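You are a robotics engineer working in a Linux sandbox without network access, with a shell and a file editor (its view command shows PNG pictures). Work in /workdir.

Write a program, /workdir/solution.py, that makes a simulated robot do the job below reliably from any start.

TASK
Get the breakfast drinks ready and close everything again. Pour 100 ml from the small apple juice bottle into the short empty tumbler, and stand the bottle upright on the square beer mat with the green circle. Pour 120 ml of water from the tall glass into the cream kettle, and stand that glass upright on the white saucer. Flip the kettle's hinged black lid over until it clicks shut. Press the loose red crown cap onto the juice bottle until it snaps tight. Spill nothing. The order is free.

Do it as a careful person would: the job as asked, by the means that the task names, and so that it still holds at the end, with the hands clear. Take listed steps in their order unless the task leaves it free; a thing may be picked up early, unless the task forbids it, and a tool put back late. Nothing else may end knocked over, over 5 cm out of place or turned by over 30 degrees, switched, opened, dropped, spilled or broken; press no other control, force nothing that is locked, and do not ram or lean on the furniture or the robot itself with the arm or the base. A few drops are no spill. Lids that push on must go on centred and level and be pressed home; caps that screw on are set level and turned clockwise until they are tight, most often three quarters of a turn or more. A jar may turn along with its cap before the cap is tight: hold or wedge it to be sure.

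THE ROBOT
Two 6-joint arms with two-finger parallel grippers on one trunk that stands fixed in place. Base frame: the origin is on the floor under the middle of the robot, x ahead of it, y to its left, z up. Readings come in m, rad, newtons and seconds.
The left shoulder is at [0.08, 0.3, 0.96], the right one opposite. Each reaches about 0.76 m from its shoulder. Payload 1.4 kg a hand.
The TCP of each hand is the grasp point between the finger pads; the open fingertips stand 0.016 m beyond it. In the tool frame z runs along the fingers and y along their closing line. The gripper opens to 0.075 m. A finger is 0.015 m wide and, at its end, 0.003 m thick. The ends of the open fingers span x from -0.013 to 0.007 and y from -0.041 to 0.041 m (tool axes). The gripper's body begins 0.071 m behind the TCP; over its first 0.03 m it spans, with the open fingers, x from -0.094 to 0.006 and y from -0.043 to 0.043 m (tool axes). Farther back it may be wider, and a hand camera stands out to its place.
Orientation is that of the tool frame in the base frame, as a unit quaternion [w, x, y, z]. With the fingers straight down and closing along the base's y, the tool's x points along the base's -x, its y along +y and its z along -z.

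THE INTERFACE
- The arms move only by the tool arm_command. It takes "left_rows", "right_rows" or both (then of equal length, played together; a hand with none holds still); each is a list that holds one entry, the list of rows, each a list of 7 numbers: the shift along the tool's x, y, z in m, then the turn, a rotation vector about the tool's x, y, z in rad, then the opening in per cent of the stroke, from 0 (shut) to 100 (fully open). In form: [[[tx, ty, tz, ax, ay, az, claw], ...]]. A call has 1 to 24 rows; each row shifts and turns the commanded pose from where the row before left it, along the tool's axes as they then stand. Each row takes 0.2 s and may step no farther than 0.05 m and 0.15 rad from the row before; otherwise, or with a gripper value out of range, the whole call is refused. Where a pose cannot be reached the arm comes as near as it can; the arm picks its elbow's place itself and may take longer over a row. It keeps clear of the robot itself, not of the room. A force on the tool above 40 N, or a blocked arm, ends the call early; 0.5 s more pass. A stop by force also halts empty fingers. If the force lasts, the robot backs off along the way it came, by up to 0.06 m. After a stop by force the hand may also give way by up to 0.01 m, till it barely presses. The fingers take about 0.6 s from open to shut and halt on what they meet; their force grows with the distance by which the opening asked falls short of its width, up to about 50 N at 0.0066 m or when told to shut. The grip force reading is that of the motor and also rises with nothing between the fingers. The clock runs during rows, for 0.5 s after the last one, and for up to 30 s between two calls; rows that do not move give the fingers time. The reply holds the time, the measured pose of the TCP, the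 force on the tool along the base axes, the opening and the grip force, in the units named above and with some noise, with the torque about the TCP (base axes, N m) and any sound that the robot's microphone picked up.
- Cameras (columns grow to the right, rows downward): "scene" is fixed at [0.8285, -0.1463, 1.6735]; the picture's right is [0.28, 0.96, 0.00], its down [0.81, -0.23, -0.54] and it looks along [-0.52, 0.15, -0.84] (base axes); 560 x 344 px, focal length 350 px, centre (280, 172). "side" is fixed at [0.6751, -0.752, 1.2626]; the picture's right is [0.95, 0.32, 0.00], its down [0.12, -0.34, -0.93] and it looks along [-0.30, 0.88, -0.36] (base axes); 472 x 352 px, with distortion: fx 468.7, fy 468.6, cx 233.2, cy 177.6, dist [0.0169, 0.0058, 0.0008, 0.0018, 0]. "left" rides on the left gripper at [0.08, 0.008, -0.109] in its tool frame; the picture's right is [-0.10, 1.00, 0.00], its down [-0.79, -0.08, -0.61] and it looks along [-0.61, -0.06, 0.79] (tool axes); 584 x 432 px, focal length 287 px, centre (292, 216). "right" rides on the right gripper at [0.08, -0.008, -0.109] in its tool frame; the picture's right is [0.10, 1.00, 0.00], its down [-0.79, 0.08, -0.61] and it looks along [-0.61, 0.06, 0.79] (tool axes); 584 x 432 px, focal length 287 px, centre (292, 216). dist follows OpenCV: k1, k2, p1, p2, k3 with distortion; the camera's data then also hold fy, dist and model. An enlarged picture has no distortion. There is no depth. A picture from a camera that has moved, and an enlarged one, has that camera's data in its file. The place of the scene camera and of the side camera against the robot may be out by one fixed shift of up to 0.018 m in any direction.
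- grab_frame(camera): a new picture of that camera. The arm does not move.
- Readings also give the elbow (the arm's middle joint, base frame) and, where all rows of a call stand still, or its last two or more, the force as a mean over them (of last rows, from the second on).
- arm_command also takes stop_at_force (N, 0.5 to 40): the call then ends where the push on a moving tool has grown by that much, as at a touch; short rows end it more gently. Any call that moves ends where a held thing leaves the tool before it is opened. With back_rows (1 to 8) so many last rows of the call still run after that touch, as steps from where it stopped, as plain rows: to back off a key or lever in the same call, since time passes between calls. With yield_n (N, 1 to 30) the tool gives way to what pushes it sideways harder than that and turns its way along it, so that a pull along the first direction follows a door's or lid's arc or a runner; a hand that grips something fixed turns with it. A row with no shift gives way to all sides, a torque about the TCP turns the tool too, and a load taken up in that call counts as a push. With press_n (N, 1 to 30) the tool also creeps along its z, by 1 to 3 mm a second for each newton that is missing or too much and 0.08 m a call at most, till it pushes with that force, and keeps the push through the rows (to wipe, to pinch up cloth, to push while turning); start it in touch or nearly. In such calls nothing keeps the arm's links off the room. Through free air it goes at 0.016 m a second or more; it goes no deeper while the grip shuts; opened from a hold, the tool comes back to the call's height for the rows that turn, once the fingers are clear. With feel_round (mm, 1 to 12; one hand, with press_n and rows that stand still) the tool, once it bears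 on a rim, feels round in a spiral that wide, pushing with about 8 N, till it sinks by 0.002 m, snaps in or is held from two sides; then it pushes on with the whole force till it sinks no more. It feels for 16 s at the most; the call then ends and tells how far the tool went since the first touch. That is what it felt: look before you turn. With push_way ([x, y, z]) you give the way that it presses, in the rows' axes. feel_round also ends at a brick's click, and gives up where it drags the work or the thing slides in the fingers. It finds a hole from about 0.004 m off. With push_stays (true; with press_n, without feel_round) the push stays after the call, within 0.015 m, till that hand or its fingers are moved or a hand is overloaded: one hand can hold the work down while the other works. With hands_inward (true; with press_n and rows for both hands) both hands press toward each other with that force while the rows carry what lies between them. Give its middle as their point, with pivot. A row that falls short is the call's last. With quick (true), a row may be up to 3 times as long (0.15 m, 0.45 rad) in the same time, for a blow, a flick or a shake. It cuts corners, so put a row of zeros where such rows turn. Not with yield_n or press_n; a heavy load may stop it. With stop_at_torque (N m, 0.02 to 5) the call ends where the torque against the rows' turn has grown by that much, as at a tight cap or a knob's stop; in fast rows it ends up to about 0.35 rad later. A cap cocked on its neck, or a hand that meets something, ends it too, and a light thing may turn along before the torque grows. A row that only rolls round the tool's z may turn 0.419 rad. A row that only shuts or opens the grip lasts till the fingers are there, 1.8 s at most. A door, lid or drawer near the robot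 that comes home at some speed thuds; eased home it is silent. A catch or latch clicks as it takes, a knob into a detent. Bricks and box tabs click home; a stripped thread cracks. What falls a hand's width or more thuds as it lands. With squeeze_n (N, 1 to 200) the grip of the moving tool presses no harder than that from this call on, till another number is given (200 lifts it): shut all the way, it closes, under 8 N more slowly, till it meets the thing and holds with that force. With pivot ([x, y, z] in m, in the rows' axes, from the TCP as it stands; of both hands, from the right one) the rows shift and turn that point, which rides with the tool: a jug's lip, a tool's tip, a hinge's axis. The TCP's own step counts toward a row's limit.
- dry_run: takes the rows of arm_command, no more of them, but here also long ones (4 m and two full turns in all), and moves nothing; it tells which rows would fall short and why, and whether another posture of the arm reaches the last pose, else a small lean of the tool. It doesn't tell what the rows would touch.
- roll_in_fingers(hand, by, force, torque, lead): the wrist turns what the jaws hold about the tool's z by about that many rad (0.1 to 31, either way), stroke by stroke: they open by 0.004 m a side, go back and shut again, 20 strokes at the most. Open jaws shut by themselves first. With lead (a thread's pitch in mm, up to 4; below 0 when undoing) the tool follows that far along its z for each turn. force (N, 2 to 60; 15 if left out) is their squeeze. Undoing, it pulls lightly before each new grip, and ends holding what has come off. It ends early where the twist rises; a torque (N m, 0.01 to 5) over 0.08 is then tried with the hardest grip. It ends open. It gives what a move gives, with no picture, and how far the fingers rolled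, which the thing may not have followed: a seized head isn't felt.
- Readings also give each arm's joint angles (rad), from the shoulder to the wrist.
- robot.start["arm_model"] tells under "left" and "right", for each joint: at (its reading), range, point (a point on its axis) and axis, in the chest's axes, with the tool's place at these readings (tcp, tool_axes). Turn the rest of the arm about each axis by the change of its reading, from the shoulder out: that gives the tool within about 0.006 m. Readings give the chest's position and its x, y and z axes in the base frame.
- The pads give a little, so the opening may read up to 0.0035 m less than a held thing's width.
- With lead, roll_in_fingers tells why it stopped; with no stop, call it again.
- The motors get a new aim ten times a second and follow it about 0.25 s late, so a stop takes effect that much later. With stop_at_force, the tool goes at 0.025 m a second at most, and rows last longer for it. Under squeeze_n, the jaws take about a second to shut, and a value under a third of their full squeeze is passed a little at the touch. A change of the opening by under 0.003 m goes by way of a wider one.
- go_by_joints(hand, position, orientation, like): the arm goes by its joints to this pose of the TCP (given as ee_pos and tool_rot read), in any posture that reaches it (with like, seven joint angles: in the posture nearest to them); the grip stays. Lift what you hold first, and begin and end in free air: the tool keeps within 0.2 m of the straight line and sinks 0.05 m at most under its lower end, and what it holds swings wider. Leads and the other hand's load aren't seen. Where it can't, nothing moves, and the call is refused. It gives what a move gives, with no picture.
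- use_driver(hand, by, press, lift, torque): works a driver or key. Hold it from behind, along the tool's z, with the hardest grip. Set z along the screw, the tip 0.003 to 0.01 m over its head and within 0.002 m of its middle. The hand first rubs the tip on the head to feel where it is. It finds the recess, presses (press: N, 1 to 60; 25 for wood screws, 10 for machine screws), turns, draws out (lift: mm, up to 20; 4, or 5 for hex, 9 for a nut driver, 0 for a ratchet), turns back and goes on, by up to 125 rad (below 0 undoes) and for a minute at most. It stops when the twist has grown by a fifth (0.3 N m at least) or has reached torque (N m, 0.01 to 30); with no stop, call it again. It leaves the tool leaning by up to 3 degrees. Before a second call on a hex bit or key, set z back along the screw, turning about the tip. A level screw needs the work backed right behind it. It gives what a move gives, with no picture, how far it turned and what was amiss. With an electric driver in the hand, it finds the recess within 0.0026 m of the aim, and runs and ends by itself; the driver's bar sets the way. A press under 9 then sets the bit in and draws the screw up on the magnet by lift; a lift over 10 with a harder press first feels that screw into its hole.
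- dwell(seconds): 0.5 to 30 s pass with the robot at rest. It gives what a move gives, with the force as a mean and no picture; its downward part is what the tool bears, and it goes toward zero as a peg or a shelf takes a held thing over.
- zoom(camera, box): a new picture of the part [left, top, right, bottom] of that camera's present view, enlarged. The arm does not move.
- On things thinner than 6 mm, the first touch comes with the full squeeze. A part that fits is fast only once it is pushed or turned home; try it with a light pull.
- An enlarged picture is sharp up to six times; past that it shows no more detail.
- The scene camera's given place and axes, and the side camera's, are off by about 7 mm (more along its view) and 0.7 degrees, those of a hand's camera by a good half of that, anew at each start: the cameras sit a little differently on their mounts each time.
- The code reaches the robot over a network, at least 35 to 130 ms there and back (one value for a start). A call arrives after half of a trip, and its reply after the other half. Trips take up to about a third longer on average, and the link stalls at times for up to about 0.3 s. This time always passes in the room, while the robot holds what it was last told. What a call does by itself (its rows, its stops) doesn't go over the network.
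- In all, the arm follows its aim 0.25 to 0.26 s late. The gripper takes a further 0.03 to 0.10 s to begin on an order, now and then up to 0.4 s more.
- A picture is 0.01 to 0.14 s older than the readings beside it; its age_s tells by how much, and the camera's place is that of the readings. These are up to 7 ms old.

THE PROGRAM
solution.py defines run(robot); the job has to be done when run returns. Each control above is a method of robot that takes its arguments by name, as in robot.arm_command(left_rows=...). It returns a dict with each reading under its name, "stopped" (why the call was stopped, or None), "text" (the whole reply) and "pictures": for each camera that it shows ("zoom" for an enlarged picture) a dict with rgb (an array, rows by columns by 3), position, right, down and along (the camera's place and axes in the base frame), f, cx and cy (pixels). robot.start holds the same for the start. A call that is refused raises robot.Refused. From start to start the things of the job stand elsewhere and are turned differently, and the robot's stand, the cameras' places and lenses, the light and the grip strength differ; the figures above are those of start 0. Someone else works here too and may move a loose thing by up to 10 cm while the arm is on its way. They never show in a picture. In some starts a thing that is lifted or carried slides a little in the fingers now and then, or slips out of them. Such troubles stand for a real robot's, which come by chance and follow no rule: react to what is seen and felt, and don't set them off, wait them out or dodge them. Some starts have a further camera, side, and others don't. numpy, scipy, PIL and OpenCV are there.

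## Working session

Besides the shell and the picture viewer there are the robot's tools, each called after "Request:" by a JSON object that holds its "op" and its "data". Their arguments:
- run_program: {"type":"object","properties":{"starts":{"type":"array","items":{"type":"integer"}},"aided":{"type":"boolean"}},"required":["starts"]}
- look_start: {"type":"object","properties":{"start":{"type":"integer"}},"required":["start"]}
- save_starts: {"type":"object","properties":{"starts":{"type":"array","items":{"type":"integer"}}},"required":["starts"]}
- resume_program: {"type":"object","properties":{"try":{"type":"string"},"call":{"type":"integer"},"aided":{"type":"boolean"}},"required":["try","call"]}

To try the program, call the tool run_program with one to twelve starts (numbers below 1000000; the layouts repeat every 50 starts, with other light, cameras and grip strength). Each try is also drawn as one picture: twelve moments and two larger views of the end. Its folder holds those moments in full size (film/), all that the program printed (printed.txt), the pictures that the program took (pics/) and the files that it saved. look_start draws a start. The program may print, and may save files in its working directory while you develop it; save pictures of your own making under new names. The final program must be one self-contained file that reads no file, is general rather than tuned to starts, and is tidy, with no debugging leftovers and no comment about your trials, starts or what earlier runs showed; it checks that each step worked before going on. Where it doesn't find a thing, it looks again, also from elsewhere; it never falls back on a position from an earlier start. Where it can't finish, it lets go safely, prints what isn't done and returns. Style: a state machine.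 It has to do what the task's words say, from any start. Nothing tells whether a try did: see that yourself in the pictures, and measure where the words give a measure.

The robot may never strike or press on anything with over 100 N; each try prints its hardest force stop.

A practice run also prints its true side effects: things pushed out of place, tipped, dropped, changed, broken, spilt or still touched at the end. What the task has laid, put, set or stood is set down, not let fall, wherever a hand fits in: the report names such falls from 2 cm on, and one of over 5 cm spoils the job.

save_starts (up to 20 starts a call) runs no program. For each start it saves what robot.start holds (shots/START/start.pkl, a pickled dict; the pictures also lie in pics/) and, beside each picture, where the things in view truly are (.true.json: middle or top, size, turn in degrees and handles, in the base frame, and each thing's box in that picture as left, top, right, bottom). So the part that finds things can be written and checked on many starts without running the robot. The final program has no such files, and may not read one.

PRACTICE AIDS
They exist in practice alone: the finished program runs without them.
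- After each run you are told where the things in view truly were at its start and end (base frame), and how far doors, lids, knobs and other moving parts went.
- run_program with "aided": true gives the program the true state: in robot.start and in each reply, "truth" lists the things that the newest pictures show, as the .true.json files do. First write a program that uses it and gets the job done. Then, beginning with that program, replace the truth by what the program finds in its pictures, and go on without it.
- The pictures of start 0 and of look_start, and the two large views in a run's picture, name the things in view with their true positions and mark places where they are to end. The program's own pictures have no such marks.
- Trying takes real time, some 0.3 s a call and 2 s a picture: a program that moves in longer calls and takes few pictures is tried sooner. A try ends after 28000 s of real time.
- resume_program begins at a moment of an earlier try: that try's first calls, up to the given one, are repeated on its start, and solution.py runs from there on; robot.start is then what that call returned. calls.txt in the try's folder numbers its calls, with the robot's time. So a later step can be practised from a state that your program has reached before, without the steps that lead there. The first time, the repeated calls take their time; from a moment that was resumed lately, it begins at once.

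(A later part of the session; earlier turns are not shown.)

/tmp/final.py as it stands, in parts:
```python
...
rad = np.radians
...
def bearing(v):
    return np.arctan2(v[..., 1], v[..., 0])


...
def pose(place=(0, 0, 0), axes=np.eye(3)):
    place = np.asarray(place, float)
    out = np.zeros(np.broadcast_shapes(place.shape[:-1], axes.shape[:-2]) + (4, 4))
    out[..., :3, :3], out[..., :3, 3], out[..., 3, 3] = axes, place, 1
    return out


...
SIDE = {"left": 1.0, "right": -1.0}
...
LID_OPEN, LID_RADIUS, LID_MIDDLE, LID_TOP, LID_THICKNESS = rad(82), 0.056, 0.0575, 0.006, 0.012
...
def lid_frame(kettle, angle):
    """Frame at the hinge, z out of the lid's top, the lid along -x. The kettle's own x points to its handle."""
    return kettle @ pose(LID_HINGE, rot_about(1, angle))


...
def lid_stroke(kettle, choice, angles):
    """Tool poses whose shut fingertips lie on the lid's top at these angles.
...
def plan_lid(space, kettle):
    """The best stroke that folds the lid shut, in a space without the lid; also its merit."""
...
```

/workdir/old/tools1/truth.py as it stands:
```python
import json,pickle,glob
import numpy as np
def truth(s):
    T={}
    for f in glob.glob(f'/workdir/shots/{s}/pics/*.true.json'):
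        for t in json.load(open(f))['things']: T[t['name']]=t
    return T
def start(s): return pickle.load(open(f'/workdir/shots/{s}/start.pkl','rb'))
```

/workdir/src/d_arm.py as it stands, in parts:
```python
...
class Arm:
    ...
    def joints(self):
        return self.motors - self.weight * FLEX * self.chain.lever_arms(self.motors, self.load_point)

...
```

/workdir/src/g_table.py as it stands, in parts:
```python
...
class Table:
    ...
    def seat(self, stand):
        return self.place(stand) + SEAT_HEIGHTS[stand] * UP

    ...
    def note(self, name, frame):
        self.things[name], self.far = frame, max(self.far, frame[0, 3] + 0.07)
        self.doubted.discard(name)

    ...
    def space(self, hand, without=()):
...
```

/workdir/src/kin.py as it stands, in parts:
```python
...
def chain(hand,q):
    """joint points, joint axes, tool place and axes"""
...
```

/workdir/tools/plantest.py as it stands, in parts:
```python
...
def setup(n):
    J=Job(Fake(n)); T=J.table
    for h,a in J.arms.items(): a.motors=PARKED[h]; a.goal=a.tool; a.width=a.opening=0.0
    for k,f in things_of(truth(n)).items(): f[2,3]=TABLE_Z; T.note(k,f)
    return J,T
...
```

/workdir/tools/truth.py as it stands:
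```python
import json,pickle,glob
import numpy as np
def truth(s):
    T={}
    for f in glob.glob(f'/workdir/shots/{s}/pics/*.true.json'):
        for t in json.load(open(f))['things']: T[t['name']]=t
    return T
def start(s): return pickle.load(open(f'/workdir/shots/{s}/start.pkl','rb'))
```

```bash
cd /workdir; cat src/g_table.py; cat src/dev.py; cat tools/mk.sh; cat tools/plantest.py; cat tools/lib.py
```

```text
# ---------------------------------------------------------------------------------------------------------------
# What the robot knows of the table, and the looks by which it keeps that knowledge true.
# ---------------------------------------------------------------------------------------------------------------

SURVEY = {"left": rad([[34, 22, 80, 76, -58, -91], [1, 26, 63, 74, -38, -108], [-12, -12, 103, 74, -35, -51],
                       [-16, -8, 98, 73, 20, 41], [-31, 5, 76, 73, 8, 104]]),
          "right": rad([[15, 17, 54, 74, -4, -78], [38, 22, 45, 76, -8, -75], [77, -3, 110, 76, -31, -53],
                        [18, 9, 82, 78, 49, 17], [14, 19, 63, 74, 44, 107]])}
TABLE_MIDDLE, TABLE_REACH = np.array([0.52, 0.06, TABLE_Z]), (0.34, 0.44)
STRAY = 0.1
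SLIDES, SWINGS = {"bottle": [0.0, 0.025], "glass": [0.0]}, rad(np.arange(-16, 17, 2))
MOST_SLIDE, MOST_SWING = 0.015, rad(12)
EXTENTS = {"kettle": (0.14, 0.19), "bottle": (0.095, 0.11), "glass": (0.075, 0.1), "tumbler": (0.044, 0.08),
           "saucer": (0, 0.09), "mat": (0, 0.08), "cap": (0, 0.06)}


class Table:
    """things: the poses of all that stands on the table; doubted: the things that may have been moved since."""

    def __init__(self, robot, arms):
        self.robot, self.arms = robot, arms
        self.rig = Rig({hand: arm.motors for hand, arm in arms.items()})
        self.lenses = {camera: self.view_of(camera, robot.start["pictures"][camera]) for camera in self.rig.mounts}
        self.things, self.doubted, self.lid_angle, self.far = {}, set(), LID_OPEN, 0.0

    def place(self, name):
        return self.things[name][:3, 3]

    def seat(self, stand):
        return self.place(stand) + SEAT_HEIGHTS[stand] * UP

    def under(self, place):
        """The stands that lie right under a place."""
        return [stand for stand in SEAT_HEIGHTS if np.linalg.norm((self.place(stand) - place)[:2]) < SAUCER_RADIUS]

    def pose_of(self, name):
        held = [arm.tool @ arm.grip for arm in self.arms.values() if arm.held == name]
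        return held[0] if held else self.things[name]

    def note(self, name, frame):
        self.things[name], self.far = frame, max(self.far, frame[0, 3] + 0.07)
        self.doubted.discard(name)

    def other_arm(self, hand):
        return self.arms["left" if hand == "right" else "right"]

    def space(self, hand, without=()):
        posts = []
        for name in sorted(set(self.things) - set(without)):
            own = posts_of(name, self.things[name], None if "lid" in without else self.lid_angle)
            posts += widened(own, STRAY * (name in self.doubted))
        other = self.other_arm(hand)
        balls = np.column_stack(other.chain.balls(other.joints, np.vstack([ROUGH_HAND, other.load()[:6]])))
        return Space(self.arms[hand].chain, posts + [[x, y, 0, z, z, r + 0.02] for x, y, z, r in balls], self.far)

    def way(self, arm, goal):
        path = self.space(arm.hand).route(arm.goal, goal, arm.balls(), arm.load())
        if path is None:
            raise Trouble(f"no free way for the {arm.hand} hand")
        return path

    def travel(self, arm, goal):
        arm.travel(self.way(arm, goal))

    def approach(self, arm, goal, name):
        """Takes a hand near a thing and tells whether that has been moved; it looks first from where it is safe."""
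        path, posts = self.way(arm, goal), widened(posts_of(name, self.things[name], self.lid_angle), STRAY)
        halt = (post_distance(*arm.chain.balls(arm.chain.joints(path), arm.balls()), posts) < 0).argmax()
        if halt > 1:
            arm.travel(path[:halt])
            if self.confirm(name, needed=False):
                return True
        arm.travel(path[halt:] if halt > 1 else path)
        arm.settle(0.003, 1)
        return self.confirm(name)

    def park(self, arm):
        if not arm.parked:
            self.travel(arm, arm.chain.tool(PARKED[arm.hand]))

    def view_of(self, camera, picture):
        view = View(camera, picture)
        if camera in SIDE:
            view.joints, view.on_tool = self.arms[camera].joints, np.linalg.inv(self.arms[camera].reading) @ view.given
        view.robot_balls = np.vstack([arm.body(NO_BALLS) for arm in self.arms.values()])
        self.rig.place([view])
        return view

    def whole_view(self, camera):
        return self.view_of(camera, self.robot.grab_frame(camera=camera)["pictures"][camera])

    def views_round(self, cameras, place, radius):
        """Enlarged pictures of a ball, from those of the cameras that have it in sight."""
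        views = []
        for camera in cameras:
            lens = self.lenses[camera]
            lens.joints = self.arms[camera].joints if camera in SIDE else None
            self.rig.place([lens])
            pixel, half = lens.project(place), max(radius * lens.scale(place), 20)
            if lens.inside(pixel, -0.3 * half) and lens.local(place)[2] > 0.05:
                box = np.clip([pixel - half, pixel + half], 0, lens.size).round().astype(int).ravel().tolist()
                views.append(self.view_of(camera, self.robot.zoom(camera=camera, box=box)["pictures"]["zoom"]))
        return views

    def close_views(self, name, cameras):
        height, radius = EXTENTS[name]
        return self.views_round(cameras, apply(self.pose_of(name), [height * UP])[0], radius)

    def cameras(self):
        return ["scene"] + [hand for hand, arm in self.arms.items() if not arm.parked]

    def blockers(self, name):
        """Balls that cover the other vessels, whose edges are not to be taken for those of this thing."""
        blockers, known = [NO_BALLS], set(self.things) | {arm.held for arm in self.arms.values()}
        for other in sorted(known & set(VESSELS) - {name} - self.doubted):
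            heights = np.linspace(0.015, VESSELS[other].height - 0.015, 6)
            axis = apply(self.pose_of(other), heights[:, None] * UP)
            blockers.append(np.column_stack([axis, VESSELS[other].outer_radius(heights) + 0.002]))
            if other == "kettle":
                lid = lid_posts(self.things[other], self.lid_angle)
                blockers.append([[x, y, z, padding + 0.003] for x, y, _, z, _, padding in lid])
        return np.vstack(blockers)

    def locate(self, name, views, around, reach):
        blockers = self.blockers(name)
        if name == "tumbler" and reach[0] > STRAY and "mat" in self.things:
            blockers = np.vstack([blockers, [*self.place("mat"), MAT_CIRCLE + 0.005]])
        frame, agreement, seen = fit(views, partial(outline, name), pose(around), [*reach, 0, 0, 0, 0], blockers)
        say('      locate', name, dump('locate', name=name, views=views, around=around, reach=reach, blockers=blockers, lid=self.lid_angle), [v.name for v in views], 'reach', reach[0], 'moved', mm(frame[:3, 3] - around), 'q %.2f seen %.2f' % (agreement, seen), 'err', true_error(name, frame))
        return frame, agreement, seen

    def turn_kettle(self, frame, views, most):
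        """The kettle's pose, turned by up to so much till its handle and lid suit the views."""
        reach = [0, 0, 0, 0, 0, most * PIVOT[2]]
        frame = fit(views, partial(fittings, self.lid_angle), frame, reach, self.blockers("kettle"))[0]
        say('      kettle yaw %.1f' % np.degrees(bearing(frame[:3, 0])), 'most %.0f' % np.degrees(most), 'err', true_error('kettle', frame))
        return frame

    def survey(self, lean):
        """Looks at the table from all round, finds everything and calibrates the cameras and the arms on it."""
        views, sightings, self.things = [self.whole_view("scene")], [], {}
        for hand, arm in self.arms.items():
            for joints in SURVEY[hand] - lean * np.array([0, 1, -0.5, 0, 0, 0]):
                arm.swing_to(joints)
                views.append(self.whole_view(hand))
            arm.swing_to(PARKED[hand])
        for name, (_, height) in DISCS.items():
            spots = [(view, spot_disc(view, name)) for view in views]
            spots = [(view, place) for view, place in spots if place is not None]
            if len(spots) < 2:
                raise Trouble(f"the {name} is not to be seen")
            self.things[name] = pose(min((place for _, place in spots), key=lambda place: sum(
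                np.linalg.norm(place - other) for _, other in spots)))
            sightings += [(view, name, height * UP, view.project(place + height * UP), 1.0) for view, place in spots
                          if np.linalg.norm(place - self.place(name)) < 0.12]
        self.rig, self.things, _ = calibrate(self.rig, self.things, sightings)
        self.rig.place(views)
        for name in ("kettle", "glass", "tumbler", "bottle"):
            self.things[name], agreement, seen = self.locate(name, views, TABLE_MIDDLE, TABLE_REACH)
            if agreement < 0.3 or seen < 2:
                raise Trouble(f"the {name} is not to be seen")
            if name == "kettle":
                self.things[name] = self.turn_kettle(self.things[name], views, np.pi)
        sightings = [sighting for name, frame in self.things.items() for sighting in sightings_of(
            name, frame, views[1:] + self.close_views(name, ["scene"]), self.blockers(name))]
        self.rig, things, fitting = calibrate(self.rig, self.things, sightings)
        say('   survey fitting %.2f of %d' % (fitting, len(sightings)), {n: true_error(n, f) for n, f in things.items()})
        if fitting < 0.7:
            raise Trouble("the pictures do not agree with each other")
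        for name, frame in things.items():
            self.note(name, frame)
        for hand, arm in self.arms.items():
            arm.use(self.rig.chains[hand])

    def post_lookout(self, name, spread, former):
        """Sends an idle hand to look at a thing and at what lies so far round it. Returns that arm, or None."""
        height, _ = EXTENTS[name]
        ring = heading(np.arange(8) * np.pi / 4) * (spread + 0.035)
        points = self.pose_of(name)[:3, 3] + np.vstack([ring + 0.01 * UP, ring + 2 * height * UP])
        options = []
        for arm in [arm for arm in self.arms.values() if arm.parked and not arm.held]:
            blockers = np.vstack([self.blockers(name), self.other_arm(arm.hand).body(NO_BALLS)])
            camera = self.lenses[arm.hand].on_tool
            options.append((*plan_lookout(self.space(arm.hand), camera, arm.balls(), points, blockers, former), arm))
        for tool, _, arm in sorted(options, key=lambda option: -option[1]):
            say('   lookout', name, arm.hand, 'merit %.2f' % _, tool[:3, 3])
            former.append((tool @ self.lenses[arm.hand].on_tool)[:3, 3])
            if self.space(arm.hand).route(arm.goal, tool, arm.balls()) is not None:
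                self.travel(arm, tool)
                return arm
        return None

    def confirm(self, name, needed=True):
        """Makes sure of where a thing stands, unless it is hidden and not needed. Tells whether it has been moved."""
        known = self.place(name)
        if name not in self.doubted:
            views, blockers = self.close_views(name, self.cameras() if needed else ["scene"]), self.blockers(name)
            here, seen = presence(name, pose(known), views, blockers)
            elsewhere, _ = presence(name, self.locate(name, views, known, (0.035, 0.035))[0], views, blockers)
            say('      presence', name, 'q %.2f seen %.2f ratio %.2f' % (here / max(seen, 0.01), seen, here / max(elsewhere, 0.01)))
            if here > max(0.13, 0.3 * seen, 0.9 * elsewhere) or (seen < 0.7 and not needed):
                return False
        self.seek(name)
        return np.linalg.norm(self.place(name) - known) > 0.005

    def seek(self, name):
        """Finds a thing that may have been moved, from as many sides as that takes."""
        self.doubted.add(name)
        height, radius = EXTENTS[name]
        views, former = self.views_round(self.cameras(), self.place(name) + height * UP, radius + STRAY), []
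        for reach in (1.3 * STRAY, 1.3 * STRAY, 3 * STRAY):
            lookout = self.post_lookout(name, reach / 2, former)
            views += [self.whole_view(lookout.hand)] if lookout else []
            frame, agreement, _ = self.locate(name, views, self.place(name), (reach, reach))
            if agreement > 0.25:
                close = self.views_round(self.cameras(), frame[:3, 3] + height * UP, radius) + views
                place = self.locate(name, close, frame[:3, 3], (0.008, 0.008))[0][:3, 3]
                frame = pose(place, self.things[name][:3, :3])
                score, seen = presence(name, frame, close, self.blockers(name))
                say('      found', name, 'q %.2f seen %.2f' % (score / max(seen, 0.01), seen))
                if seen > 1.2 and score > (0.55 if name in DISCS else 0.4) * seen:
                    if name == "kettle" and np.linalg.norm(place - self.place(name)) > 0.015:
                        frame = self.turn_kettle(frame, close, np.pi if seen > 0.8 * len(close) else np.pi / 4)
                    self.note(name, frame)
            if lookout:
                self.park(lookout)
            if name not in self.doubted:
                return
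        raise Trouble(f"the {name} is not to be found")

    def review(self, needed=()):
        """Checks what is needed next and what a hand could knock over. Tells whether anything has been moved."""
        return any([self.confirm(name, name in needed) for name in list(self.things)
                    if name in needed or name in VESSELS or name in self.doubted])

    def gauge(self, name, span, least=0, most=0):
        """The millilitres in a vessel, or None. Least and most: how many looks by a hand join the scene camera's."""
        frame, former = self.pose_of(name), []
        views = self.close_views(name, ["scene"])
        for looks in range(most + 1):
            volume = read_volume(name, frame, views, span, self.blockers(name)) if looks >= least else None
            lookout = self.post_lookout(name, 0, former) if volume is None and looks < most else None
            if lookout:
                views += self.close_views(name, [lookout.hand])
                self.park(lookout)
            elif volume is not None:
                return volume
        return None

    def check_grip(self, arm, volume):
        """Looks whether an upright vessel has swung or slid in the fingers; an error of the arm only shifts it.

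        The straight glass shows a slide to the hand's own camera alone, by the height of the water in it.
        """
        name, place = arm.held, self.pose_of(arm.held)[:3, 3]
        slide = read_slide(name, self.pose_of(name), self.whole_view(arm.hand), volume) if name == "glass" else 0.0
        if slide >= MOST_SLIDE:
            arm.grip = arm.grip @ pose(-slide * UP)
            arm.report_slip()
        swings, slides = (values.ravel() for values in np.meshgrid(SWINGS, SLIDES[name]))
        grips = pose(axes=rot_about(1, swings)) @ arm.first_grip @ pose(-slides[:, None] * UP)
        shifts = grid([0.006, 0.006], 0.0015)[:, None, None]
        oddness = 800 * (shifts ** 2).sum((-1, -2)) + 0.34 * np.abs(swings) + 3 * slides
        for view in self.close_views(name, ["scene"]):
            edges = outline(name, arm.tool @ grips, view.camera[:3, 3], 48)
            edge_map = EdgeMap(view, place, 0.0008, self.blockers(name))
            scores, seen = np.array(edge_map.agreement(*edges, shifts * view.scale(place))) / edges[2].shape[-1]
            best = np.unravel_index((scores - oddness).argmax(), scores.shape)
            say('      grip', name, dump('grip', name=name, views=[view], held=self.pose_of(name), first=arm.tool @ arm.first_grip, tool=arm.tool, blockers=self.blockers(name)), 'swing %.0f slide %.0f' % (np.degrees(swings[best[1]]), 1e3 * slides[best[1]]), 'q %.2f seen %.2f' % (scores[best] / max(seen[best], 0.01), seen[best]), 'err', true_error(name, arm.tool @ grips[best[1]], True))
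            if seen[best] > 0.5 and scores[best] > 0.4 * seen[best]:
                arm.grip = grips[best[1]]
                if slides[best[1]] >= MOST_SLIDE or abs(swings[best[1]]) >= MOST_SWING:
                    arm.report_slip()


import pickle,time
LOG=[]
LAST={}
TRUE={}
OUT=open('out.txt','w')
np.set_printoptions(precision=4,suppress=True,linewidth=200)
def say(*a): print('[%d]'%(len(LOG)-1),*a,file=OUT,flush=True)
class Rec:
    def __init__(s,robot): s.r=robot; s.start=robot.start; s.Refused=robot.Refused; s.T=TRUE; s.log('start',{},robot.start,0)
    def log(s,name,kw,rep,dt):
        e={k:v for k,v in rep.items() if k!='pictures'}
        e['pictures']={c:{k:v for k,v in p.items() if k!='rgb'} for c,p in rep.get('pictures',{}).items()}
        LAST.update(e)
        for t in rep.get('truth') or []:
            o=s.T.get(t['name']); s.T[t['name']]=t
            if o and 'centre' in t and np.linalg.norm(np.subtract(o['centre'],t['centre']))>0.004 and t['name'] not in s.carried(): say('   !!! MOVED',t['name'],o['centre'],t['centre'],name)
        LOG.append((name,kw,e,dt))
        with open('log.pkl','ab') as f: pickle.dump(LOG[-1],f)
        extra=[l for l in rep['text'].split('\n') if not l.startswith(('left','right','chest','time','taken')) and 'its own' not in l]
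        extra=[l for l in extra if not l.startswith("stops so far")]
        if extra or rep.get("stopped"): say('   REPLY',name,rep.get('stopped'),extra)
    def carried(s):
        out=['kettle lid']
        for n in ('bottle','glass','cap'):
            t=s.T.get(NAMES[n])
            if t and any(np.linalg.norm(np.subtract(LAST[h+'_ee_pos'],t['centre']))<0.05 and LAST[h+'_width']<0.065 for h in SIDE): out.append(NAMES[n])
        return out
    def __getattr__(s,name):
        def f(**kw):
            t=time.time(); rep=getattr(s.r,name)(**kw); s.log(name,kw,rep,time.time()-t); return rep
        return f
_init=View.__init__
def _tag(s,name,picture): _init(s,name,picture); s.index=len(LOG)-1
View.__init__=_tag
def dump(kind,**kw):
    kw['views']=[{k:v for k,v in vars(v).items() if k!='rgb'} for v in kw.get('views',[])]
    with open('dump.pkl','ab') as f: pickle.dump(dict(kw,kind=kind,call=len(LOG)-1,truth=dict(TRUE)),f)
    return ''
NAMES={'bottle':'apple juice bottle','tumbler':'whisky tumbler','mat':'beer mat','cap':'crown cap','glass':'highball glass','kettle':'kettle','saucer':'left saucer'}
def things_of(T):
    out={}
    for n,m in NAMES.items():
        if m not in T: continue
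        t=T[m]; p=np.array([*t['centre'][:2],t['foot_top_z'][0]]); y=rad(t['yaw'])
        if n=='kettle': p-=0.0315*heading(y)
        out[n]=pose(p,rot_about(2,y))
    return out
KETTLES={0: [0.508, -0.222], 1: [0.553, -0.143], 2: [0.656, -0.026], 3: [0.544, -0.112], 4: [0.623, -0.1], 5: [0.621, -0.121], 6: [0.632, -0.082], 7: [0.591, -0.15], 8: [0.595, -0.08], 9: [0.672, -0.23], 10: [0.61, -0.106], 11: [0.6, -0.177], 12: [0.631, -0.192], 13: [0.6, -0.09], 14: [0.576, -0.099], 15: [0.679, -0.178], 16: [0.57, -0.066], 17: [0.593, -0.188], 18: [0.629, -0.091], 19: [0.563, -0.166], 20: [0.64, -0.093], 21: [0.63, -0.093], 22: [0.607, -0.122], 23: [0.589, -0.194], 24: [0.499, -0.134], 25: [0.595, -0.126], 26: [0.538, -0.239], 27: [0.576, -0.104], 28: [0.614, -0.167], 29: [0.561, -0.178], 30: [0.601, -0.138], 31: [0.485, -0.142], 32: [0.593, -0.207], 33: [0.702, -0.139], 34: [0.595, -0.095]}
def which_start(T):
    c=np.array(T['kettle']['centre'][:2]); return min(KETTLES,key=lambda s:np.linalg.norm(c-KETTLES[s]))
def wrap(a): return (a+np.pi)%(2*np.pi)-np.pi
def mm(v): return (np.array(v,float)*1e3).round(1).tolist()
def true_error(name,frame,full=False):
    t=TRUE.get(NAMES[name])
    if not t: return None
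    h={'kettle':0,'mat':0,'saucer':0,'cap':0.004}.get(name) if name not in ('bottle','glass','tumbler') else VESSELS[name].height/2
    c=np.array(t['centre'],float)-(0.0315*heading(rad(t['yaw'])) if name=='kettle' else 0)
    e=mm(apply(frame,[[0,0,h]])[0]-c); tilt=np.degrees(np.arccos(min(1,frame[2,2])))
    if name=='kettle': return e[:2]+[round(float(np.degrees(wrap(bearing(frame[:3,0])-rad(t['yaw'])))),1)]
    return e+['tilt %.1f/%s'%(tilt,t.get('tilt'))] if full or tilt>0.01 else e[:2]
def cap_offset():
    c,b=TRUE.get('crown cap'),TRUE.get(NAMES['bottle'])
    return c and b and (mm(np.subtract(c['centre'],b['centre'])-[0,0,0.099]),c.get('tilt'),b.get('tilt'))
#END
#!/bin/bash
/workdir/tools/build.sh a_geometry.py b_things.py c_planning.py d_arm.py e_views.py f_finding.py g_table.py dev.py h_job.py "$@"
exec(open('/workdir/tools/lib.py').read())
class Fake:
    def __init__(s,n): s.start=start(n)
def setup(n):
    J=Job(Fake(n)); T=J.table
    for h,a in J.arms.items(): a.motors=PARKED[h]; a.goal=a.tool; a.width=a.opening=0.0
    for k,f in things_of(truth(n)).items(): f[2,3]=TABLE_Z; T.note(k,f)
    return J,T
def leg(T,h,a,b,balls,load=NO_BALLS):
    sp=T.space(h); p=sp.route(a,b,balls,load)
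    return 'NONE' if p is None else '%d'%(sp.room(p,balls,load).min()*1e3)
if __name__=='__main__':
  for n in range(int(sys.argv[1]),35,int(sys.argv[2])):
    t0=time.time(); J,T=setup(n); J.order_parts(); line='%2d'%n
    for part in J.to_do[1:]:
        if part in J.drinks:
            d=J.drinks[part]; m,h,g=plan_transfer(T,d); park=J.arms[h].goal
            t1,a1,m1=plan_stand(T.space(h,[part]),part,T.place(part),g); r=[leg(T,h,park,shifted(t1,a1),hand_balls())]; T.things.pop(part)
            P=plan_pour(T.space(h),d,T.place(d.receiver),g); m2=P.merit; up=(P.vessel_pose(np.zeros(1))@np.linalg.inv(g))[0]
            t3,a3,m3=plan_stand(T.space(h,[d.stand]),part,T.seat(d.stand),g); hb,ld=hand_balls(0.06),balls_in_hand(part,g)
            r+=[leg(T,h,shifted(t1,HOVER*UP),up,hb,ld),leg(T,h,up,shifted(t3,HOVER*UP),hb,ld)]; T.note(part,pose(T.seat(d.stand))); r.append(leg(T,h,shifted(t3,a3),park,hand_balls()))
            line+=' | %s%s p%2.0f %2.0f %2.0f %2.0f t%4.0f g%3.0f [%s]'%(part[0],h[0],np.degrees(np.arcsin(-g[2,2])),m1*1e3,m2*1e3,m3*1e3,np.degrees(P.turn),P.gap*1e3,' '.join(r))
        elif part=='cap':
            m,h,g=plan_capping(T); (t1,m1),(t2,m2)=plan_cap(T.space(h,['cap']),T.place('cap'),g),plan_cap(T.space(h,['cap','bottle']),T.place('bottle')+0.19*UP,g); park=J.arms[h].goal; hb=hand_balls(0.05)
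            r=[leg(T,h,park,shifted(t1,0.05*UP),hb)]; T.things.pop('cap'); r+=[leg(T,h,shifted(t1,0.05*UP),shifted(t2,0.045*UP),hb),leg(T,h,shifted(t2,0.04*UP),park,hb)]
            line+=' | c%s p%2.0f %2.0f %2.0f [%s]'%(h[0],np.degrees(np.arccos(-g[2,2])),m1*1e3,m2*1e3,' '.join(r))
        else:
            K=T.things['kettle']; c,m,h=max([(*plan_lid(T.space(h,['lid']),K),h) for h in SIDE],key=lambda x:x[1]); park=J.arms[h].goal
            r=[leg(T,h,park,lid_stroke(K,c,LID_BEHIND),hand_balls(0))]; T.lid_angle=0.0; r.append(leg(T,h,lid_stroke(K,c,rad(70)),park,hand_balls(0)))
            line+=' | l%s %2.0f [%s]'%(h[0],m*1e3,' '.join(r))
    print(line,'%.0fs'%(time.time()-t0),flush=True)
import sys,os; sys.path.insert(0,'/workdir/tools')
from runio import load,pics
from mont import mont
from truth import truth,start
import pickle,glob,time
for _f in os.environ.get('MODS','a_geometry b_things c_planning d_arm e_views f_finding g_table h_job').split():
    exec(compile(open('/workdir/src/%s.py'%_f).read(),_f,'exec'))
np.set_printoptions(precision=2,suppress=True,linewidth=220)
_d=open('/workdir/src/dev.py').read()
exec(_d[_d.index('NAMES='):_d.index('#END')])
def say(*a): pass
TRUE={};LAST={}
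def rd(r,h):
    w,x,y,z=r[h+'_tool_rot']; return pose(r[h+'_ee_pos'],Rotation.from_quat([x,y,z,w]).as_matrix())
def dots(im,px,col=(0,255,255),k=1,r=1):
    for u in np.reshape(px,(-1,2)):
        if np.all(np.abs(u)<5000): cv2.circle(im,tuple(int(v) for v in ((u+0.5)*k-0.5)*16),int(r*16),col,-1,cv2.LINE_AA,4)
    return im
def survey_views(run):
    P=pics(run); V=[]; st=load(run)[0][2]
    for p in P:
        if p['i']==0: continue
        v=View(p['cam'],p); v.zoomed=p['zoom']; v.state=p['state']
        if v.name in SIDE:
            r=rd(p['state'],v.name); v.joints=Chain(v.name).joints(r); v.on_tool=np.linalg.inv(r)@v.given
        B=[]
        for h in SIDE:
            c,r=Chain(h).balls(Chain(h).joints(rd(p['state'],h)),hand_balls(p['state'][h+'_width'])); B.append(np.column_stack([c,r]))
        v.robot_balls=np.vstack(B); V.append(v)
    return V,{h:Chain(h).joints(rd(st,h)) for h in SIDE}
def dumps(run,kind):
    f='/workdir/runs/%s/dump.pkl'%run
    if not os.path.exists(f): return
    from PIL import Image
    L=load(run); fh=open(f,'rb')
    while True:
        try: e=pickle.load(fh)
        except Exception: break
        if e['kind']!=kind: continue
        V=[]
        for d in e['views']:
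            v=View.__new__(View); vars(v).update(d); P=L[v.index][2]['pictures']; p=P.get('zoom') or P[v.name]
            v.rgb=np.array(Image.open(p['file']).convert('RGB')); V.append(v)
        e['views']=V; e['run']=run; TRUE.clear(); TRUE.update(e['truth']); yield e
def snap(name,n=0):
    class Fake:
        def __init__(s): s.start=start(n)
    g=dict(globals()); exec(open('/workdir/src/restore.py').read(),g); return g['restore'](Fake(),name),pickle.load(open('/workdir/snaps/%s.pkl'%name,'rb'))
```

View /workdir/runs/067_start44/film.png

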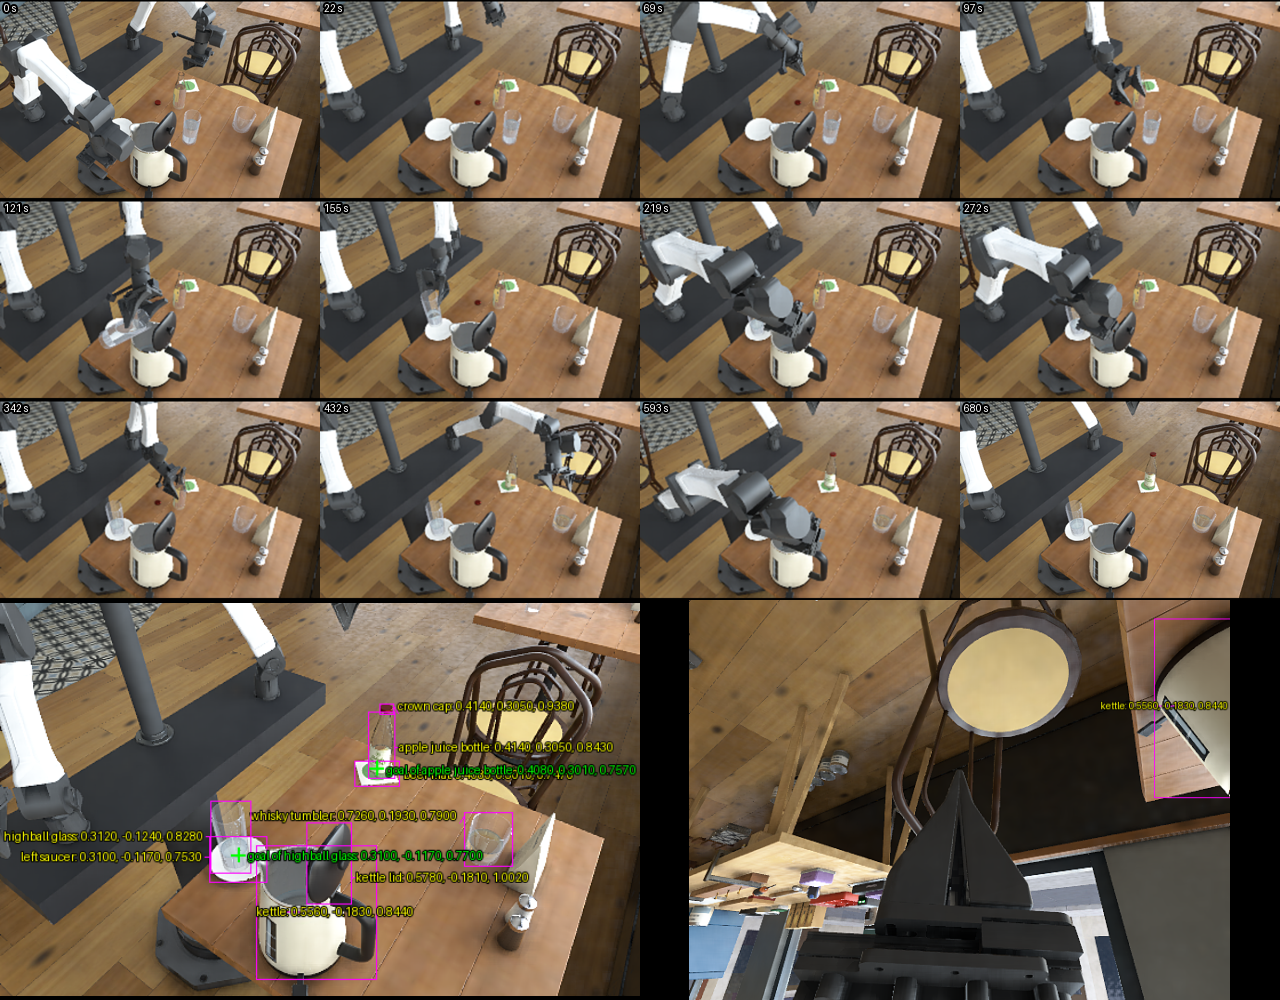

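```bash
cd /workdir; ls runs/067_start44 runs/067_start44/film; ls runs/067_start44/pics | head -150 | tr '\n' ' '; sed -n 1,5p runs/067_start44/calls.txt; grep -n "" runs/067_start44/calls.txt | awk 'NR>165 && NR<215' | cut -c1-220
```

```text
runs/067_start44:
calls.txt
film
film.png
pics
printed.txt
solution.py

runs/067_start44/film:
00_0s.png
01_22s.png
02_69s.png
03_97s.png
04_121s.png
05_155s.png
06_219s.png
07_272s.png
08_342s.png
09_432s.png
10_593s.png
11_680s.png
000_left.json 000_left.png 000_right.json 000_right.png 000_scene.json 000_scene.png 000_side.json 000_side.png 006_scene.json 006_scene.png 008_left.json 008_left.png 011_left.json 011_left.png 013_left.json 013_left.png 016_left.json 016_left.png 018_left.json 018_left.png 024_right.json 024_right.png 026_right.json 026_right.png 028_right.json 028_right.png 031_right.json 031_right.png 033_right.json 033_right.png 036_zoom.json 036_zoom.png 038_zoom.json 038_zoom.png 039_zoom.json 039_zoom.png 040_zoom.json 040_zoom.png 041_zoom.json 041_zoom.png 042_zoom.json 042_zoom.png 043_zoom.json 043_zoom.png 044_zoom.json 044_zoom.png 047_zoom.json 047_zoom.png 050_zoom.json 050_zoom.png 053_zoom.json 053_zoom.png 055_zoom.json 055_zoom.png 057_zoom.json 057_zoom.png 058_zoom.json 058_zoom.png 059_zoom.json 059_zoom.png 060_zoom.json 060_zoom.png 063_zoom.json 063_zoom.png 064_zoom.json 064_zoom.png 067_zoom.json 067_zoom.png 068_zoom.json 068_zoom.png 078_left.json 078_left.png 079_zoom.json 079_zoom.png 080_zoom.json 080_zoom.png 081_zoom.json 081_zoom.png 082_zoom.json 082_zoom.png 085_zoom.json 085_zoom.png 087_zoom.json 087_zoom.png 096_left.json 096_left.png 097_zoom.json 097_zoom.png 099_zoom.json 099_zoom.png 100_zoom.json 100_zoom.png 101_zoom.json 101_zoom.png 102_zoom.json 102_zoom.png 104_zoom.json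 104_zoom.png 107_zoom.json 107_zoom.png 118_left.json 118_left.png 119_zoom.json 119_zoom.png 121_zoom.json 121_zoom.png 122_zoom.json 122_zoom.png 123_zoom.json 123_zoom.png 124_zoom.json 124_zoom.png 127_left.json 127_left.png 128_zoom.json 128_zoom.png 129_zoom.json 129_zoom.png 142_zoom.json 142_zoom.png 143_zoom.json 143_zoom.png 144_zoom.json 144_zoom.png 145_zoom.json 145_zoom.png 146_zoom.json 146_zoom.png 149_zoom.json 149_zoom.png 153_zoom.json 153_zoom.png 155_zoom.json 155_zoom.png 156_zoom.json 156_zoom.png 157_zoom.json 157_zoom.png 158_zoom.json 158_zoom.png 160_zoom.json 160_zoom.png 164_zoom.json 164_zoom.png 180_zoom.json 180_zoom.png 181_zoom.json 181_zoom.png 182_zoom.json 182_zoom.png 1 3.2 s arm_command
2 4.0 s go_by_joints
3 7.2 s arm_command
4 8.0 s go_by_joints
5 8.1 s grab_frame
166:166 238.7 s dwell
167:167 240.5 s arm_command
168:168 241.6 s dwell
169:169 243.8 s arm_command
170:170 244.9 s dwell
171:171 247.9 s arm_command
172:172 250.1 s arm_command
173:173 253.6 s arm_command
174:174 253.7 s zoom
175:175 253.9 s zoom
176:176 254.0 s zoom
177:177 254.2 s zoom
178:178 257.9 s arm_command
179:179 258.0 s zoom
180:180 259.9 s arm_command
181:181 260.9 s go_by_joints
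182:182 261.0 s zoom
183:183 264.1 s arm_command
184:184 265.2 s dwell
185:185 267.0 s arm_command
186:186 268.1 s dwell
187:187 269.5 s arm_command
188:188 270.6 s dwell
189:189 272.4 s arm_command
190:190 273.5 s dwell
191:191 275.7 s arm_command
192:192 276.8 s dwell
193:193 279.8 s arm_command
194:194 282.0 s arm_command
195:195 285.4 s arm_command
196:196 285.5 s zoom
197:197 285.7 s zoom
198:198 285.8 s zoom
199:199 286.0 s zoom
200:200 286.2 s zoom
201:201 290.7 s arm_command
202:202 290.8 s zoom
203:203 293.1 s arm_command
204:204 293.9 s go_by_joints
205:205 294.0 s zoom
206:206 294.1 s zoom
207:207 296.7 s arm_command
208:208 296.8 s zoom
209:209 296.9 s zoom
210:210 298.7 s arm_command
211:211 300.4 s arm_command
212:212 301.2 s go_by_joints
213:213 302.0 s go_by_joints
214:214 304.1 s dwell
```

Request:
{"op": "save_starts", "data": {"starts": [35,36,37,38,39,40,41,42,43,44,45,46]}}

```text
shots/35: start.pkl, pics/000_scene.true.json, pics/000_right.true.json, pics/000_left.true.json, pics/000_side.true.json
shots/36: start.pkl, pics/000_scene.true.json, pics/000_right.true.json, pics/000_left.true.json, pics/000_side.true.json
shots/37: start.pkl, pics/000_scene.true.json, pics/000_right.true.json, pics/000_left.true.json, pics/000_side.true.json
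shots/38: start.pkl, pics/000_scene.true.json, pics/000_right.true.json, pics/000_left.true.json, pics/000_side.true.json
shots/39: start.pkl, pics/000_scene.true.json, pics/000_right.true.json, pics/000_left.true.json, pics/000_side.true.json
shots/40: start.pkl, pics/000_scene.true.json, pics/000_right.true.json, pics/000_left.true.json, pics/000_side.true.json
shots/41: start.pkl, pics/000_scene.true.json, pics/000_right.true.json, pics/000_left.true.json, pics/000_side.true.json
shots/42: start.pkl, pics/000_scene.true.json, pics/000_right.true.json, pics/000_left.true.json, pics/000_side.true.json
shots/43: start.pkl, pics/000_scene.true.json, pics/000_right.true.json, pics/000_left.true.json, pics/000_side.true.json
shots/44: start.pkl, pics/000_scene.true.json, pics/000_right.true.json, pics/000_left.true.json, pics/000_side.true.json
shots/45: start.pkl, pics/000_scene.true.json, pics/000_right.true.json, pics/000_left.true.json, pics/000_side.true.json
shots/46: start.pkl, pics/000_scene.true.json, pics/000_right.true.json, pics/000_left.true.json, pics/000_side.true.json
```

```bash
cd /workdir; sed -n 140,170p runs/067_start44/calls.txt | tr '\n' ';'; cat tools/mont.py; python3 tools/mont.py view/m.png 3 0.8 runs/067_start44/film/06_219s.png runs/067_start44/film/07_272s.png runs/067_start44/film/10_593s.png runs/067_start44/pics/160_zoom.png runs/067_start44/pics/164_zoom.png runs/067_start44/pics/158_zoom.png
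```

```text
140 201.3 s arm_command;141 202.4 s dwell;142 204.2 s arm_command;143 205.3 s dwell;144 206.7 s arm_command;145 207.8 s dwell;146 209.6 s arm_command;147 210.7 s dwell;148 212.9 s arm_command;149 214.0 s dwell;150 217.0 s arm_command;151 219.2 s arm_command;152 222.7 s arm_command;153 222.8 s zoom;154 222.9 s zoom;155 223.1 s zoom;156 223.3 s zoom;157 227.0 s arm_command;158 227.1 s zoom;159 229.0 s arm_command;160 229.1 s zoom;161 232.2 s arm_command;162 233.3 s dwell;163 235.1 s arm_command;164 236.2 s dwell;165 237.6 s arm_command;166 238.7 s dwell;167 240.5 s arm_command;168 241.6 s dwell;169 243.8 s arm_command;170 244.9 s dwell;import sys
from PIL import Image, ImageDraw
def mont(paths, out, cols=3, scale=1.0, labels=None):
    ims=[Image.open(p).convert('RGB') if isinstance(p,str) else Image.fromarray(p) for p in paths]
    ims=[i.resize((int(i.width*scale),int(i.height*scale)),Image.LANCZOS) for i in ims]
    w=max(i.width for i in ims);h=max(i.height for i in ims)
    rows=(len(ims)+cols-1)//cols
    M=Image.new('RGB',(w*cols,h*rows))
    for k,i in enumerate(ims):
        M.paste(i,((k%cols)*w,(k//cols)*h))
        t=labels[k] if labels else (paths[k][-30:] if isinstance(paths[k],str) else str(k))
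        d=ImageDraw.Draw(M); d.rectangle([(k%cols)*w,(k//cols)*h,(k%cols)*w+6*len(str(t))+4,(k//cols)*h+12],fill=(0,0,0)); d.text(((k%cols)*w+2,(k//cols)*h),str(t),fill=(255,255,0))
    M.save(out)
if __name__=='__main__':
    mont(sys.argv[4:],sys.argv[1],int(sys.argv[2]),float(sys.argv[3]))
```

```bash
cd /workdir; cat > /tmp/l1.py <<'E'
import sys; sys.argv=['x']
__name__='x'
exec(open('/workdir/tools/plantest.py').read())
J,T=setup(44); T.note('glass',pose(T.seat('saucer')))
K=T.things['kettle']; print(K[:3,3],np.degrees(bearing(K[:3,0])))
for h in SIDE:
    c,m=plan_lid(T.space(h,['lid']),K); print(h,m,c[:2]*1e3,np.degrees(c[2:]))
    for a in (112,82,60,40,15,0):
        t=lid_stroke(K,c,rad(a)); print(a,t[:3,3]*1e3,np.degrees(J.arms[h].chain.joints(t)))
E
OMP_NUM_THREADS=1 python3 /tmp/l1.py
```

```text
[ 0.52 -0.18  0.75] 1.0
left 0.03156332634149221 [84.96 26.46] [-55.01  12.52 -55.85  35.87 -42.8 ]
112 [ 616.97 -144.48 1020.48] [-31.36  62.18  36.52   4.92 -23.06 -37.37]
82 [ 573.95 -145.23 1030.98] [-33.8   48.38  59.86  -4.84 -20.69 -37.99]
60 [ 542.16 -145.86 1025.36] [-36.07  43.55  64.03   2.22 -18.11 -36.41]
40 [ 517.49 -146.45 1010.24] [-38.03  41.33  66.49   7.69 -15.8  -35.39]
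15 [ 496.97 -147.16  981.06] [-39.9   41.95  66.54  14.1  -13.4  -34.37]
0 [ 491.71 -147.53  960.25] [-40.55  44.35  64.08  18.42 -12.35 -33.69]
right 0.03578822076954676 [ 91.98 -18.39] [44.15 40.18 51.32 48.92 37.22]
112 [ 620.09 -204.26 1032.46] [ 0.44 49.33 33.37 56.74 31.86  5.56]
82 [ 573.47 -205.07 1043.4 ] [ 0.39 32.54 59.52 47.4  31.9   5.51]
60 [ 539.43 -205.79 1036.01] [ 0.6  25.92 69.74 46.94 31.7   2.73]
40 [ 513.09 -206.33 1018.52] [ 0.89 21.36 78.92 45.07 31.31  0.28]
15 [ 491.32 -206.78  985.67] [ 1.37 18.93 88.21 41.5  30.59 -2.64]
0 [ 485.88 -206.89  962.47] [ 1.71 19.62 91.75 39.17 30.04 -4.32]
```

View /workdir/view/m.png

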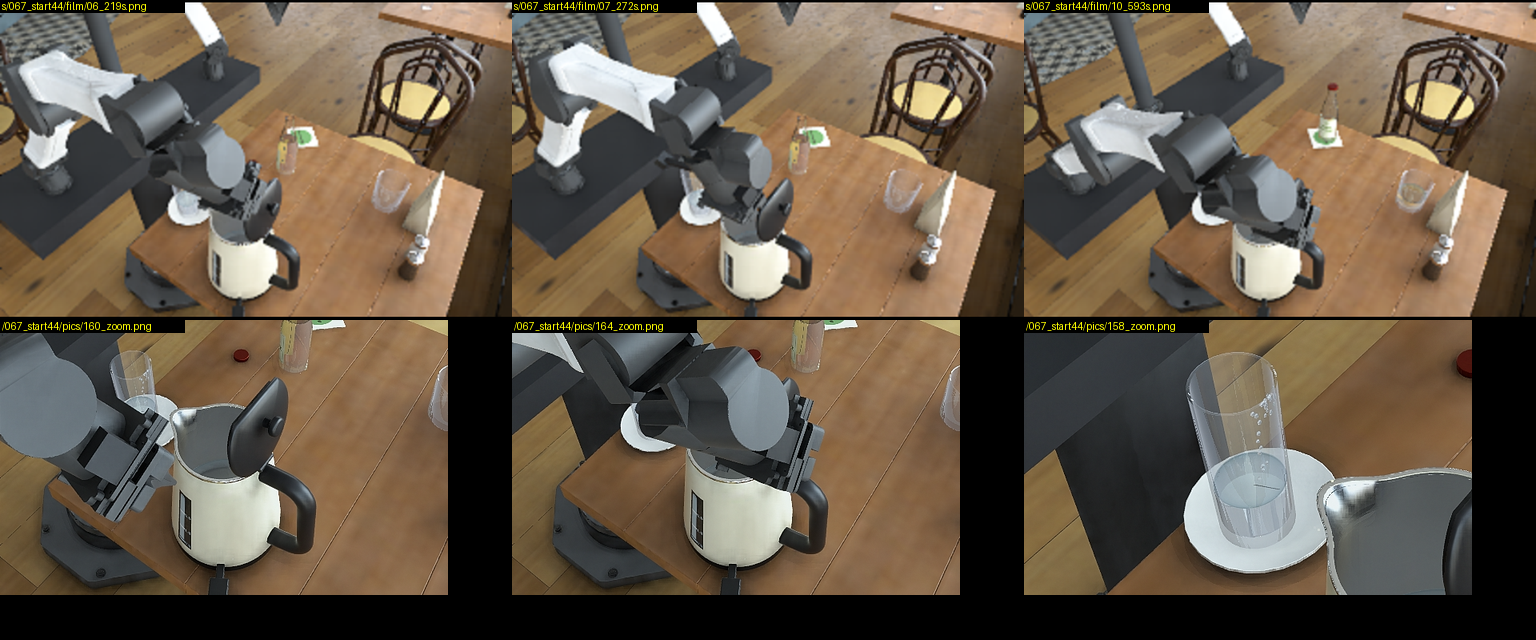

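```bash
cd /workdir; cat > /tmp/l2.py <<'E'
import sys; A=sys.argv[1:]; sys.argv=['x']
__name__='x'
exec(open('/workdir/tools/plantest.py').read())
for n in range(47):
    J,T=setup(n); T.note('glass',pose(T.seat('saucer')))
    K=T.things['kettle']; yaw=np.degrees(bearing(K[:3,0]))
    if abs(yaw)>float(A[0]): continue
    line='%2d %s yaw %4.0f'%(n,(K[:2,3]*1e3).round(),yaw); O=[]
    for h in SIDE:
        c,m=plan_lid(T.space(h,['lid']),K); an=rad([82,60,40])
        t=lid_stroke(K,c[None],an); f=np.degrees(np.arcsin((t[:,:3,2]*lid_frame(K,an)[:,:3,2]).sum(-1)))
        O.append((m,' | %s m %4.1f reach %2.0f aside %3.0f in %2.0f away %s roll %4.0f'%(h[0],m*1e3,c[0]*1e3,c[1]*1e3,1e3*(LID_RADIUS-np.hypot(c[0]-LID_MIDDLE,c[1])),f.round(),np.degrees(c[-1]))))
    print(line+''.join(o[1] for o in sorted(O)[::-1]),flush=True)
E
time OMP_NUM_THREADS=1 python3 /tmp/l2.py 100
```

```text
 1 [ 524. -155.] yaw   23 | l m 36.7 reach 83 aside  28 in 18 away [  4.  -8. -19.] roll  -13 | r m 34.0 reach 87 aside  24 in 18 away [ 33.  10. -12.] roll  -41
 2 [651. -57.] yaw   80 | l m 44.8 reach 85 aside  26 in 18 away [-54. -50. -45.] roll   -1 | r m 35.6 reach 83 aside  28 in 18 away [  5.  -5. -17.] roll  -21
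 4 [625. -69.] yaw  -94 | r m 48.1 reach 73 aside -34 in 18 away [-62. -63. -60.] roll   -9 | l m 34.1 reach 77 aside -33 in 18 away [  5.  -1. -10.] roll   40
 8 [ 595. -112.] yaw   90 | l m 46.0 reach 76 aside  32 in 20 away [-60. -65. -60.] roll    5 | r m 42.7 reach 81 aside  30 in 18 away [-31. -35. -40.] roll  -53
 9 [ 641. -228.] yaw   -3 | r m 29.9 reach 84 aside -26 in 19 away [37. 24.  8.] roll   -5 | l m -176.8 reach 87 aside  24 in 18 away [ -9. -31. -51.] roll   -1
10 [ 579. -107.] yaw    1 | r m 33.0 reach 88 aside -23 in 18 away [ 36.  13. -11.] roll   31 | l m 30.3 reach 82 aside  29 in 18 away [32. 18. -0.] roll  -33
11 [ 569. -171.] yaw  -11 | r m 35.0 reach 88 aside -23 in 18 away [17.  5. -8.] roll   15 | l m 23.9 reach 80 aside  31 in 18 away [34. 27. 14.] roll  109
12 [ 600. -188.] yaw   -8 | r m 33.0 reach 88 aside -23 in 18 away [30. 13. -5.] roll   20 | l m -176.8 reach 87 aside  24 in 18 away [ -9. -31. -51.] roll   -1
13 [569. -86.] yaw   -8 | r m 35.0 reach 86 aside -24 in 18 away [ 23.   5. -15.] roll   35 | l m 29.9 reach 82 aside  29 in 18 away [36. 20.  0.] roll  -24
14 [ 549. -116.] yaw   32 | l m 38.1 reach 85 aside  26 in 18 away [-34. -34. -34.] roll    7 | r m 32.5 reach 90 aside  20 in 18 away [ 28.   8. -13.] roll   20
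15 [ 649. -169.] yaw  -17 | r m 32.2 reach 87 aside -23 in 18 away [35. 19.  3.] roll   30 | l m -176.8 reach 87 aside  24 in 18 away [ -8. -30. -50.] roll   -1
17 [ 562. -183.] yaw   -9 | r m 35.3 reach 90 aside -21 in 17 away [25.  9. -8.] roll   34 | l m 24.4 reach 78 aside  31 in 18 away [31. 26. 15.] roll   48
19 [ 532. -158.] yaw  -14 | r m 37.6 reach 88 aside -22 in 18 away [ 18.  -3. -25.] roll   50 | l m 28.5 reach 83 aside  28 in 19 away [36. 25.  9.] roll    4
21 [599. -91.] yaw   -4 | r m 32.9 reach 87 aside -25 in 18 away [33. 14. -7.] roll   46 | l m 28.8 reach 84 aside  27 in 18 away [43. 32. 15.] roll  -17
22 [ 576. -123.] yaw    1 | r m 32.8 reach 89 aside -22 in 17 away [ 37.  13. -10.] roll   55 | l m 30.1 reach 84 aside  28 in 18 away [40. 26.  9.] roll  -31
24 [ 475. -155.] yaw   41 | l m 45.5 reach 82 aside  28 in 19 away [-33. -41. -48.] roll  -91 | r m 37.8 reach 88 aside  23 in 18 away [ 16.  -4. -22.] roll  -38
25 [ 564. -122.] yaw   -8 | r m 35.7 reach 89 aside -22 in 18 away [ 21.   4. -15.] roll   33 | l m 28.6 reach 79 aside  31 in 18 away [46. 28.  7.] roll  -53
28 [ 586. -153.] yaw  -27 | r m 36.6 reach 87 aside -25 in 18 away [ 18.  -0. -19.] roll   40 | l m  7.1 reach 69 aside  32 in 22 away [80. 54. 26.] roll  -72
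30 [ 571. -129.] yaw  -16 | r m 35.4 reach 86 aside -25 in 18 away [ 20.   1. -21.] roll   36 | l m 25.4 reach 83 aside  28 in 18 away [56. 38. 18.] roll  -57
32 [ 586. -176.] yaw  -78 | r m 46.8 reach 77 aside -32 in 18 away [-47. -54. -59.] roll   72 | l m 22.3 reach 81 aside -30 in 18 away [58. 44. 21.] roll   84
33 [ 685. -113.] yaw  -57 | r m 38.2 reach 76 aside -34 in 18 away [-28. -29. -32.] roll   15 | l m -176.8 reach 87 aside  24 in 18 away [ -5. -27. -46.] roll   -1
36 [ 587. -171.] yaw  -96 | r m 48.3 reach 71 aside -35 in 18 away [-64. -66. -64.] roll   -3 | l m 30.3 reach 71 aside -35 in 18 away [  2.  -5. -14.] roll  -87
37 [ 535. -121.] yaw   -2 | r m 36.0 reach 89 aside -21 in 18 away [ 27.   4. -19.] roll   51 | l m 31.8 reach 87 aside  23 in 18 away [34. 21.  8.] roll  -41
39 [ 564. -227.] yaw   89 | r m 46.2 reach 85 aside  27 in 18 away [-41. -46. -49.] roll  -51 | l m 39.4 reach 75 aside  34 in 18 away [-39. -43. -41.] roll    5
41 [567.  11.] yaw  -70 | r m 47.6 reach 78 aside -31 in 19 away [-59. -59. -58.] roll   36 | l m 35.2 reach 87 aside -25 in 18 away [ 17.   3. -12.] roll   32
42 [ 551. -228.] yaw   98 | r m 45.8 reach 66 aside  36 in 19 away [-55. -58. -59.] roll  -42 | l m 39.6 reach 69 aside  36 in 18 away [-64. -71. -61.] roll    4
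43 [ 463. -246.] yaw   -6 | r m 38.4 reach 93 aside -17 in 17 away [ 14.  -7. -26.] roll   11 | l m 30.5 reach 85 aside  26 in 18 away [29. 18.  1.] roll  -17
44 [ 524. -182.] yaw    1 | r m 35.8 reach 92 aside -18 in 17 away [ 28.   6. -13.] roll   37 | l m 31.6 reach 85 aside  26 in 18 away [31. 17.  0.] roll  -43
45 [ 632. -171.] yaw   89 | r m 43.1 reach 83 aside  26 in 19 away [-34. -37. -42.] roll  -55 | l m 38.3 reach 70 aside  36 in 18 away [-48. -53. -49.] roll    7
46 [ 634. -128.] yaw  -82 | r m 47.0 reach 82 aside -28 in 19 away [-49. -55. -56.] roll   36 | l m 27.0 reach 77 aside -33 in 18 away [36. 29. 15.] roll   12
real	0m13.489s
user	0m12.683s
sys	0m0.314s
```

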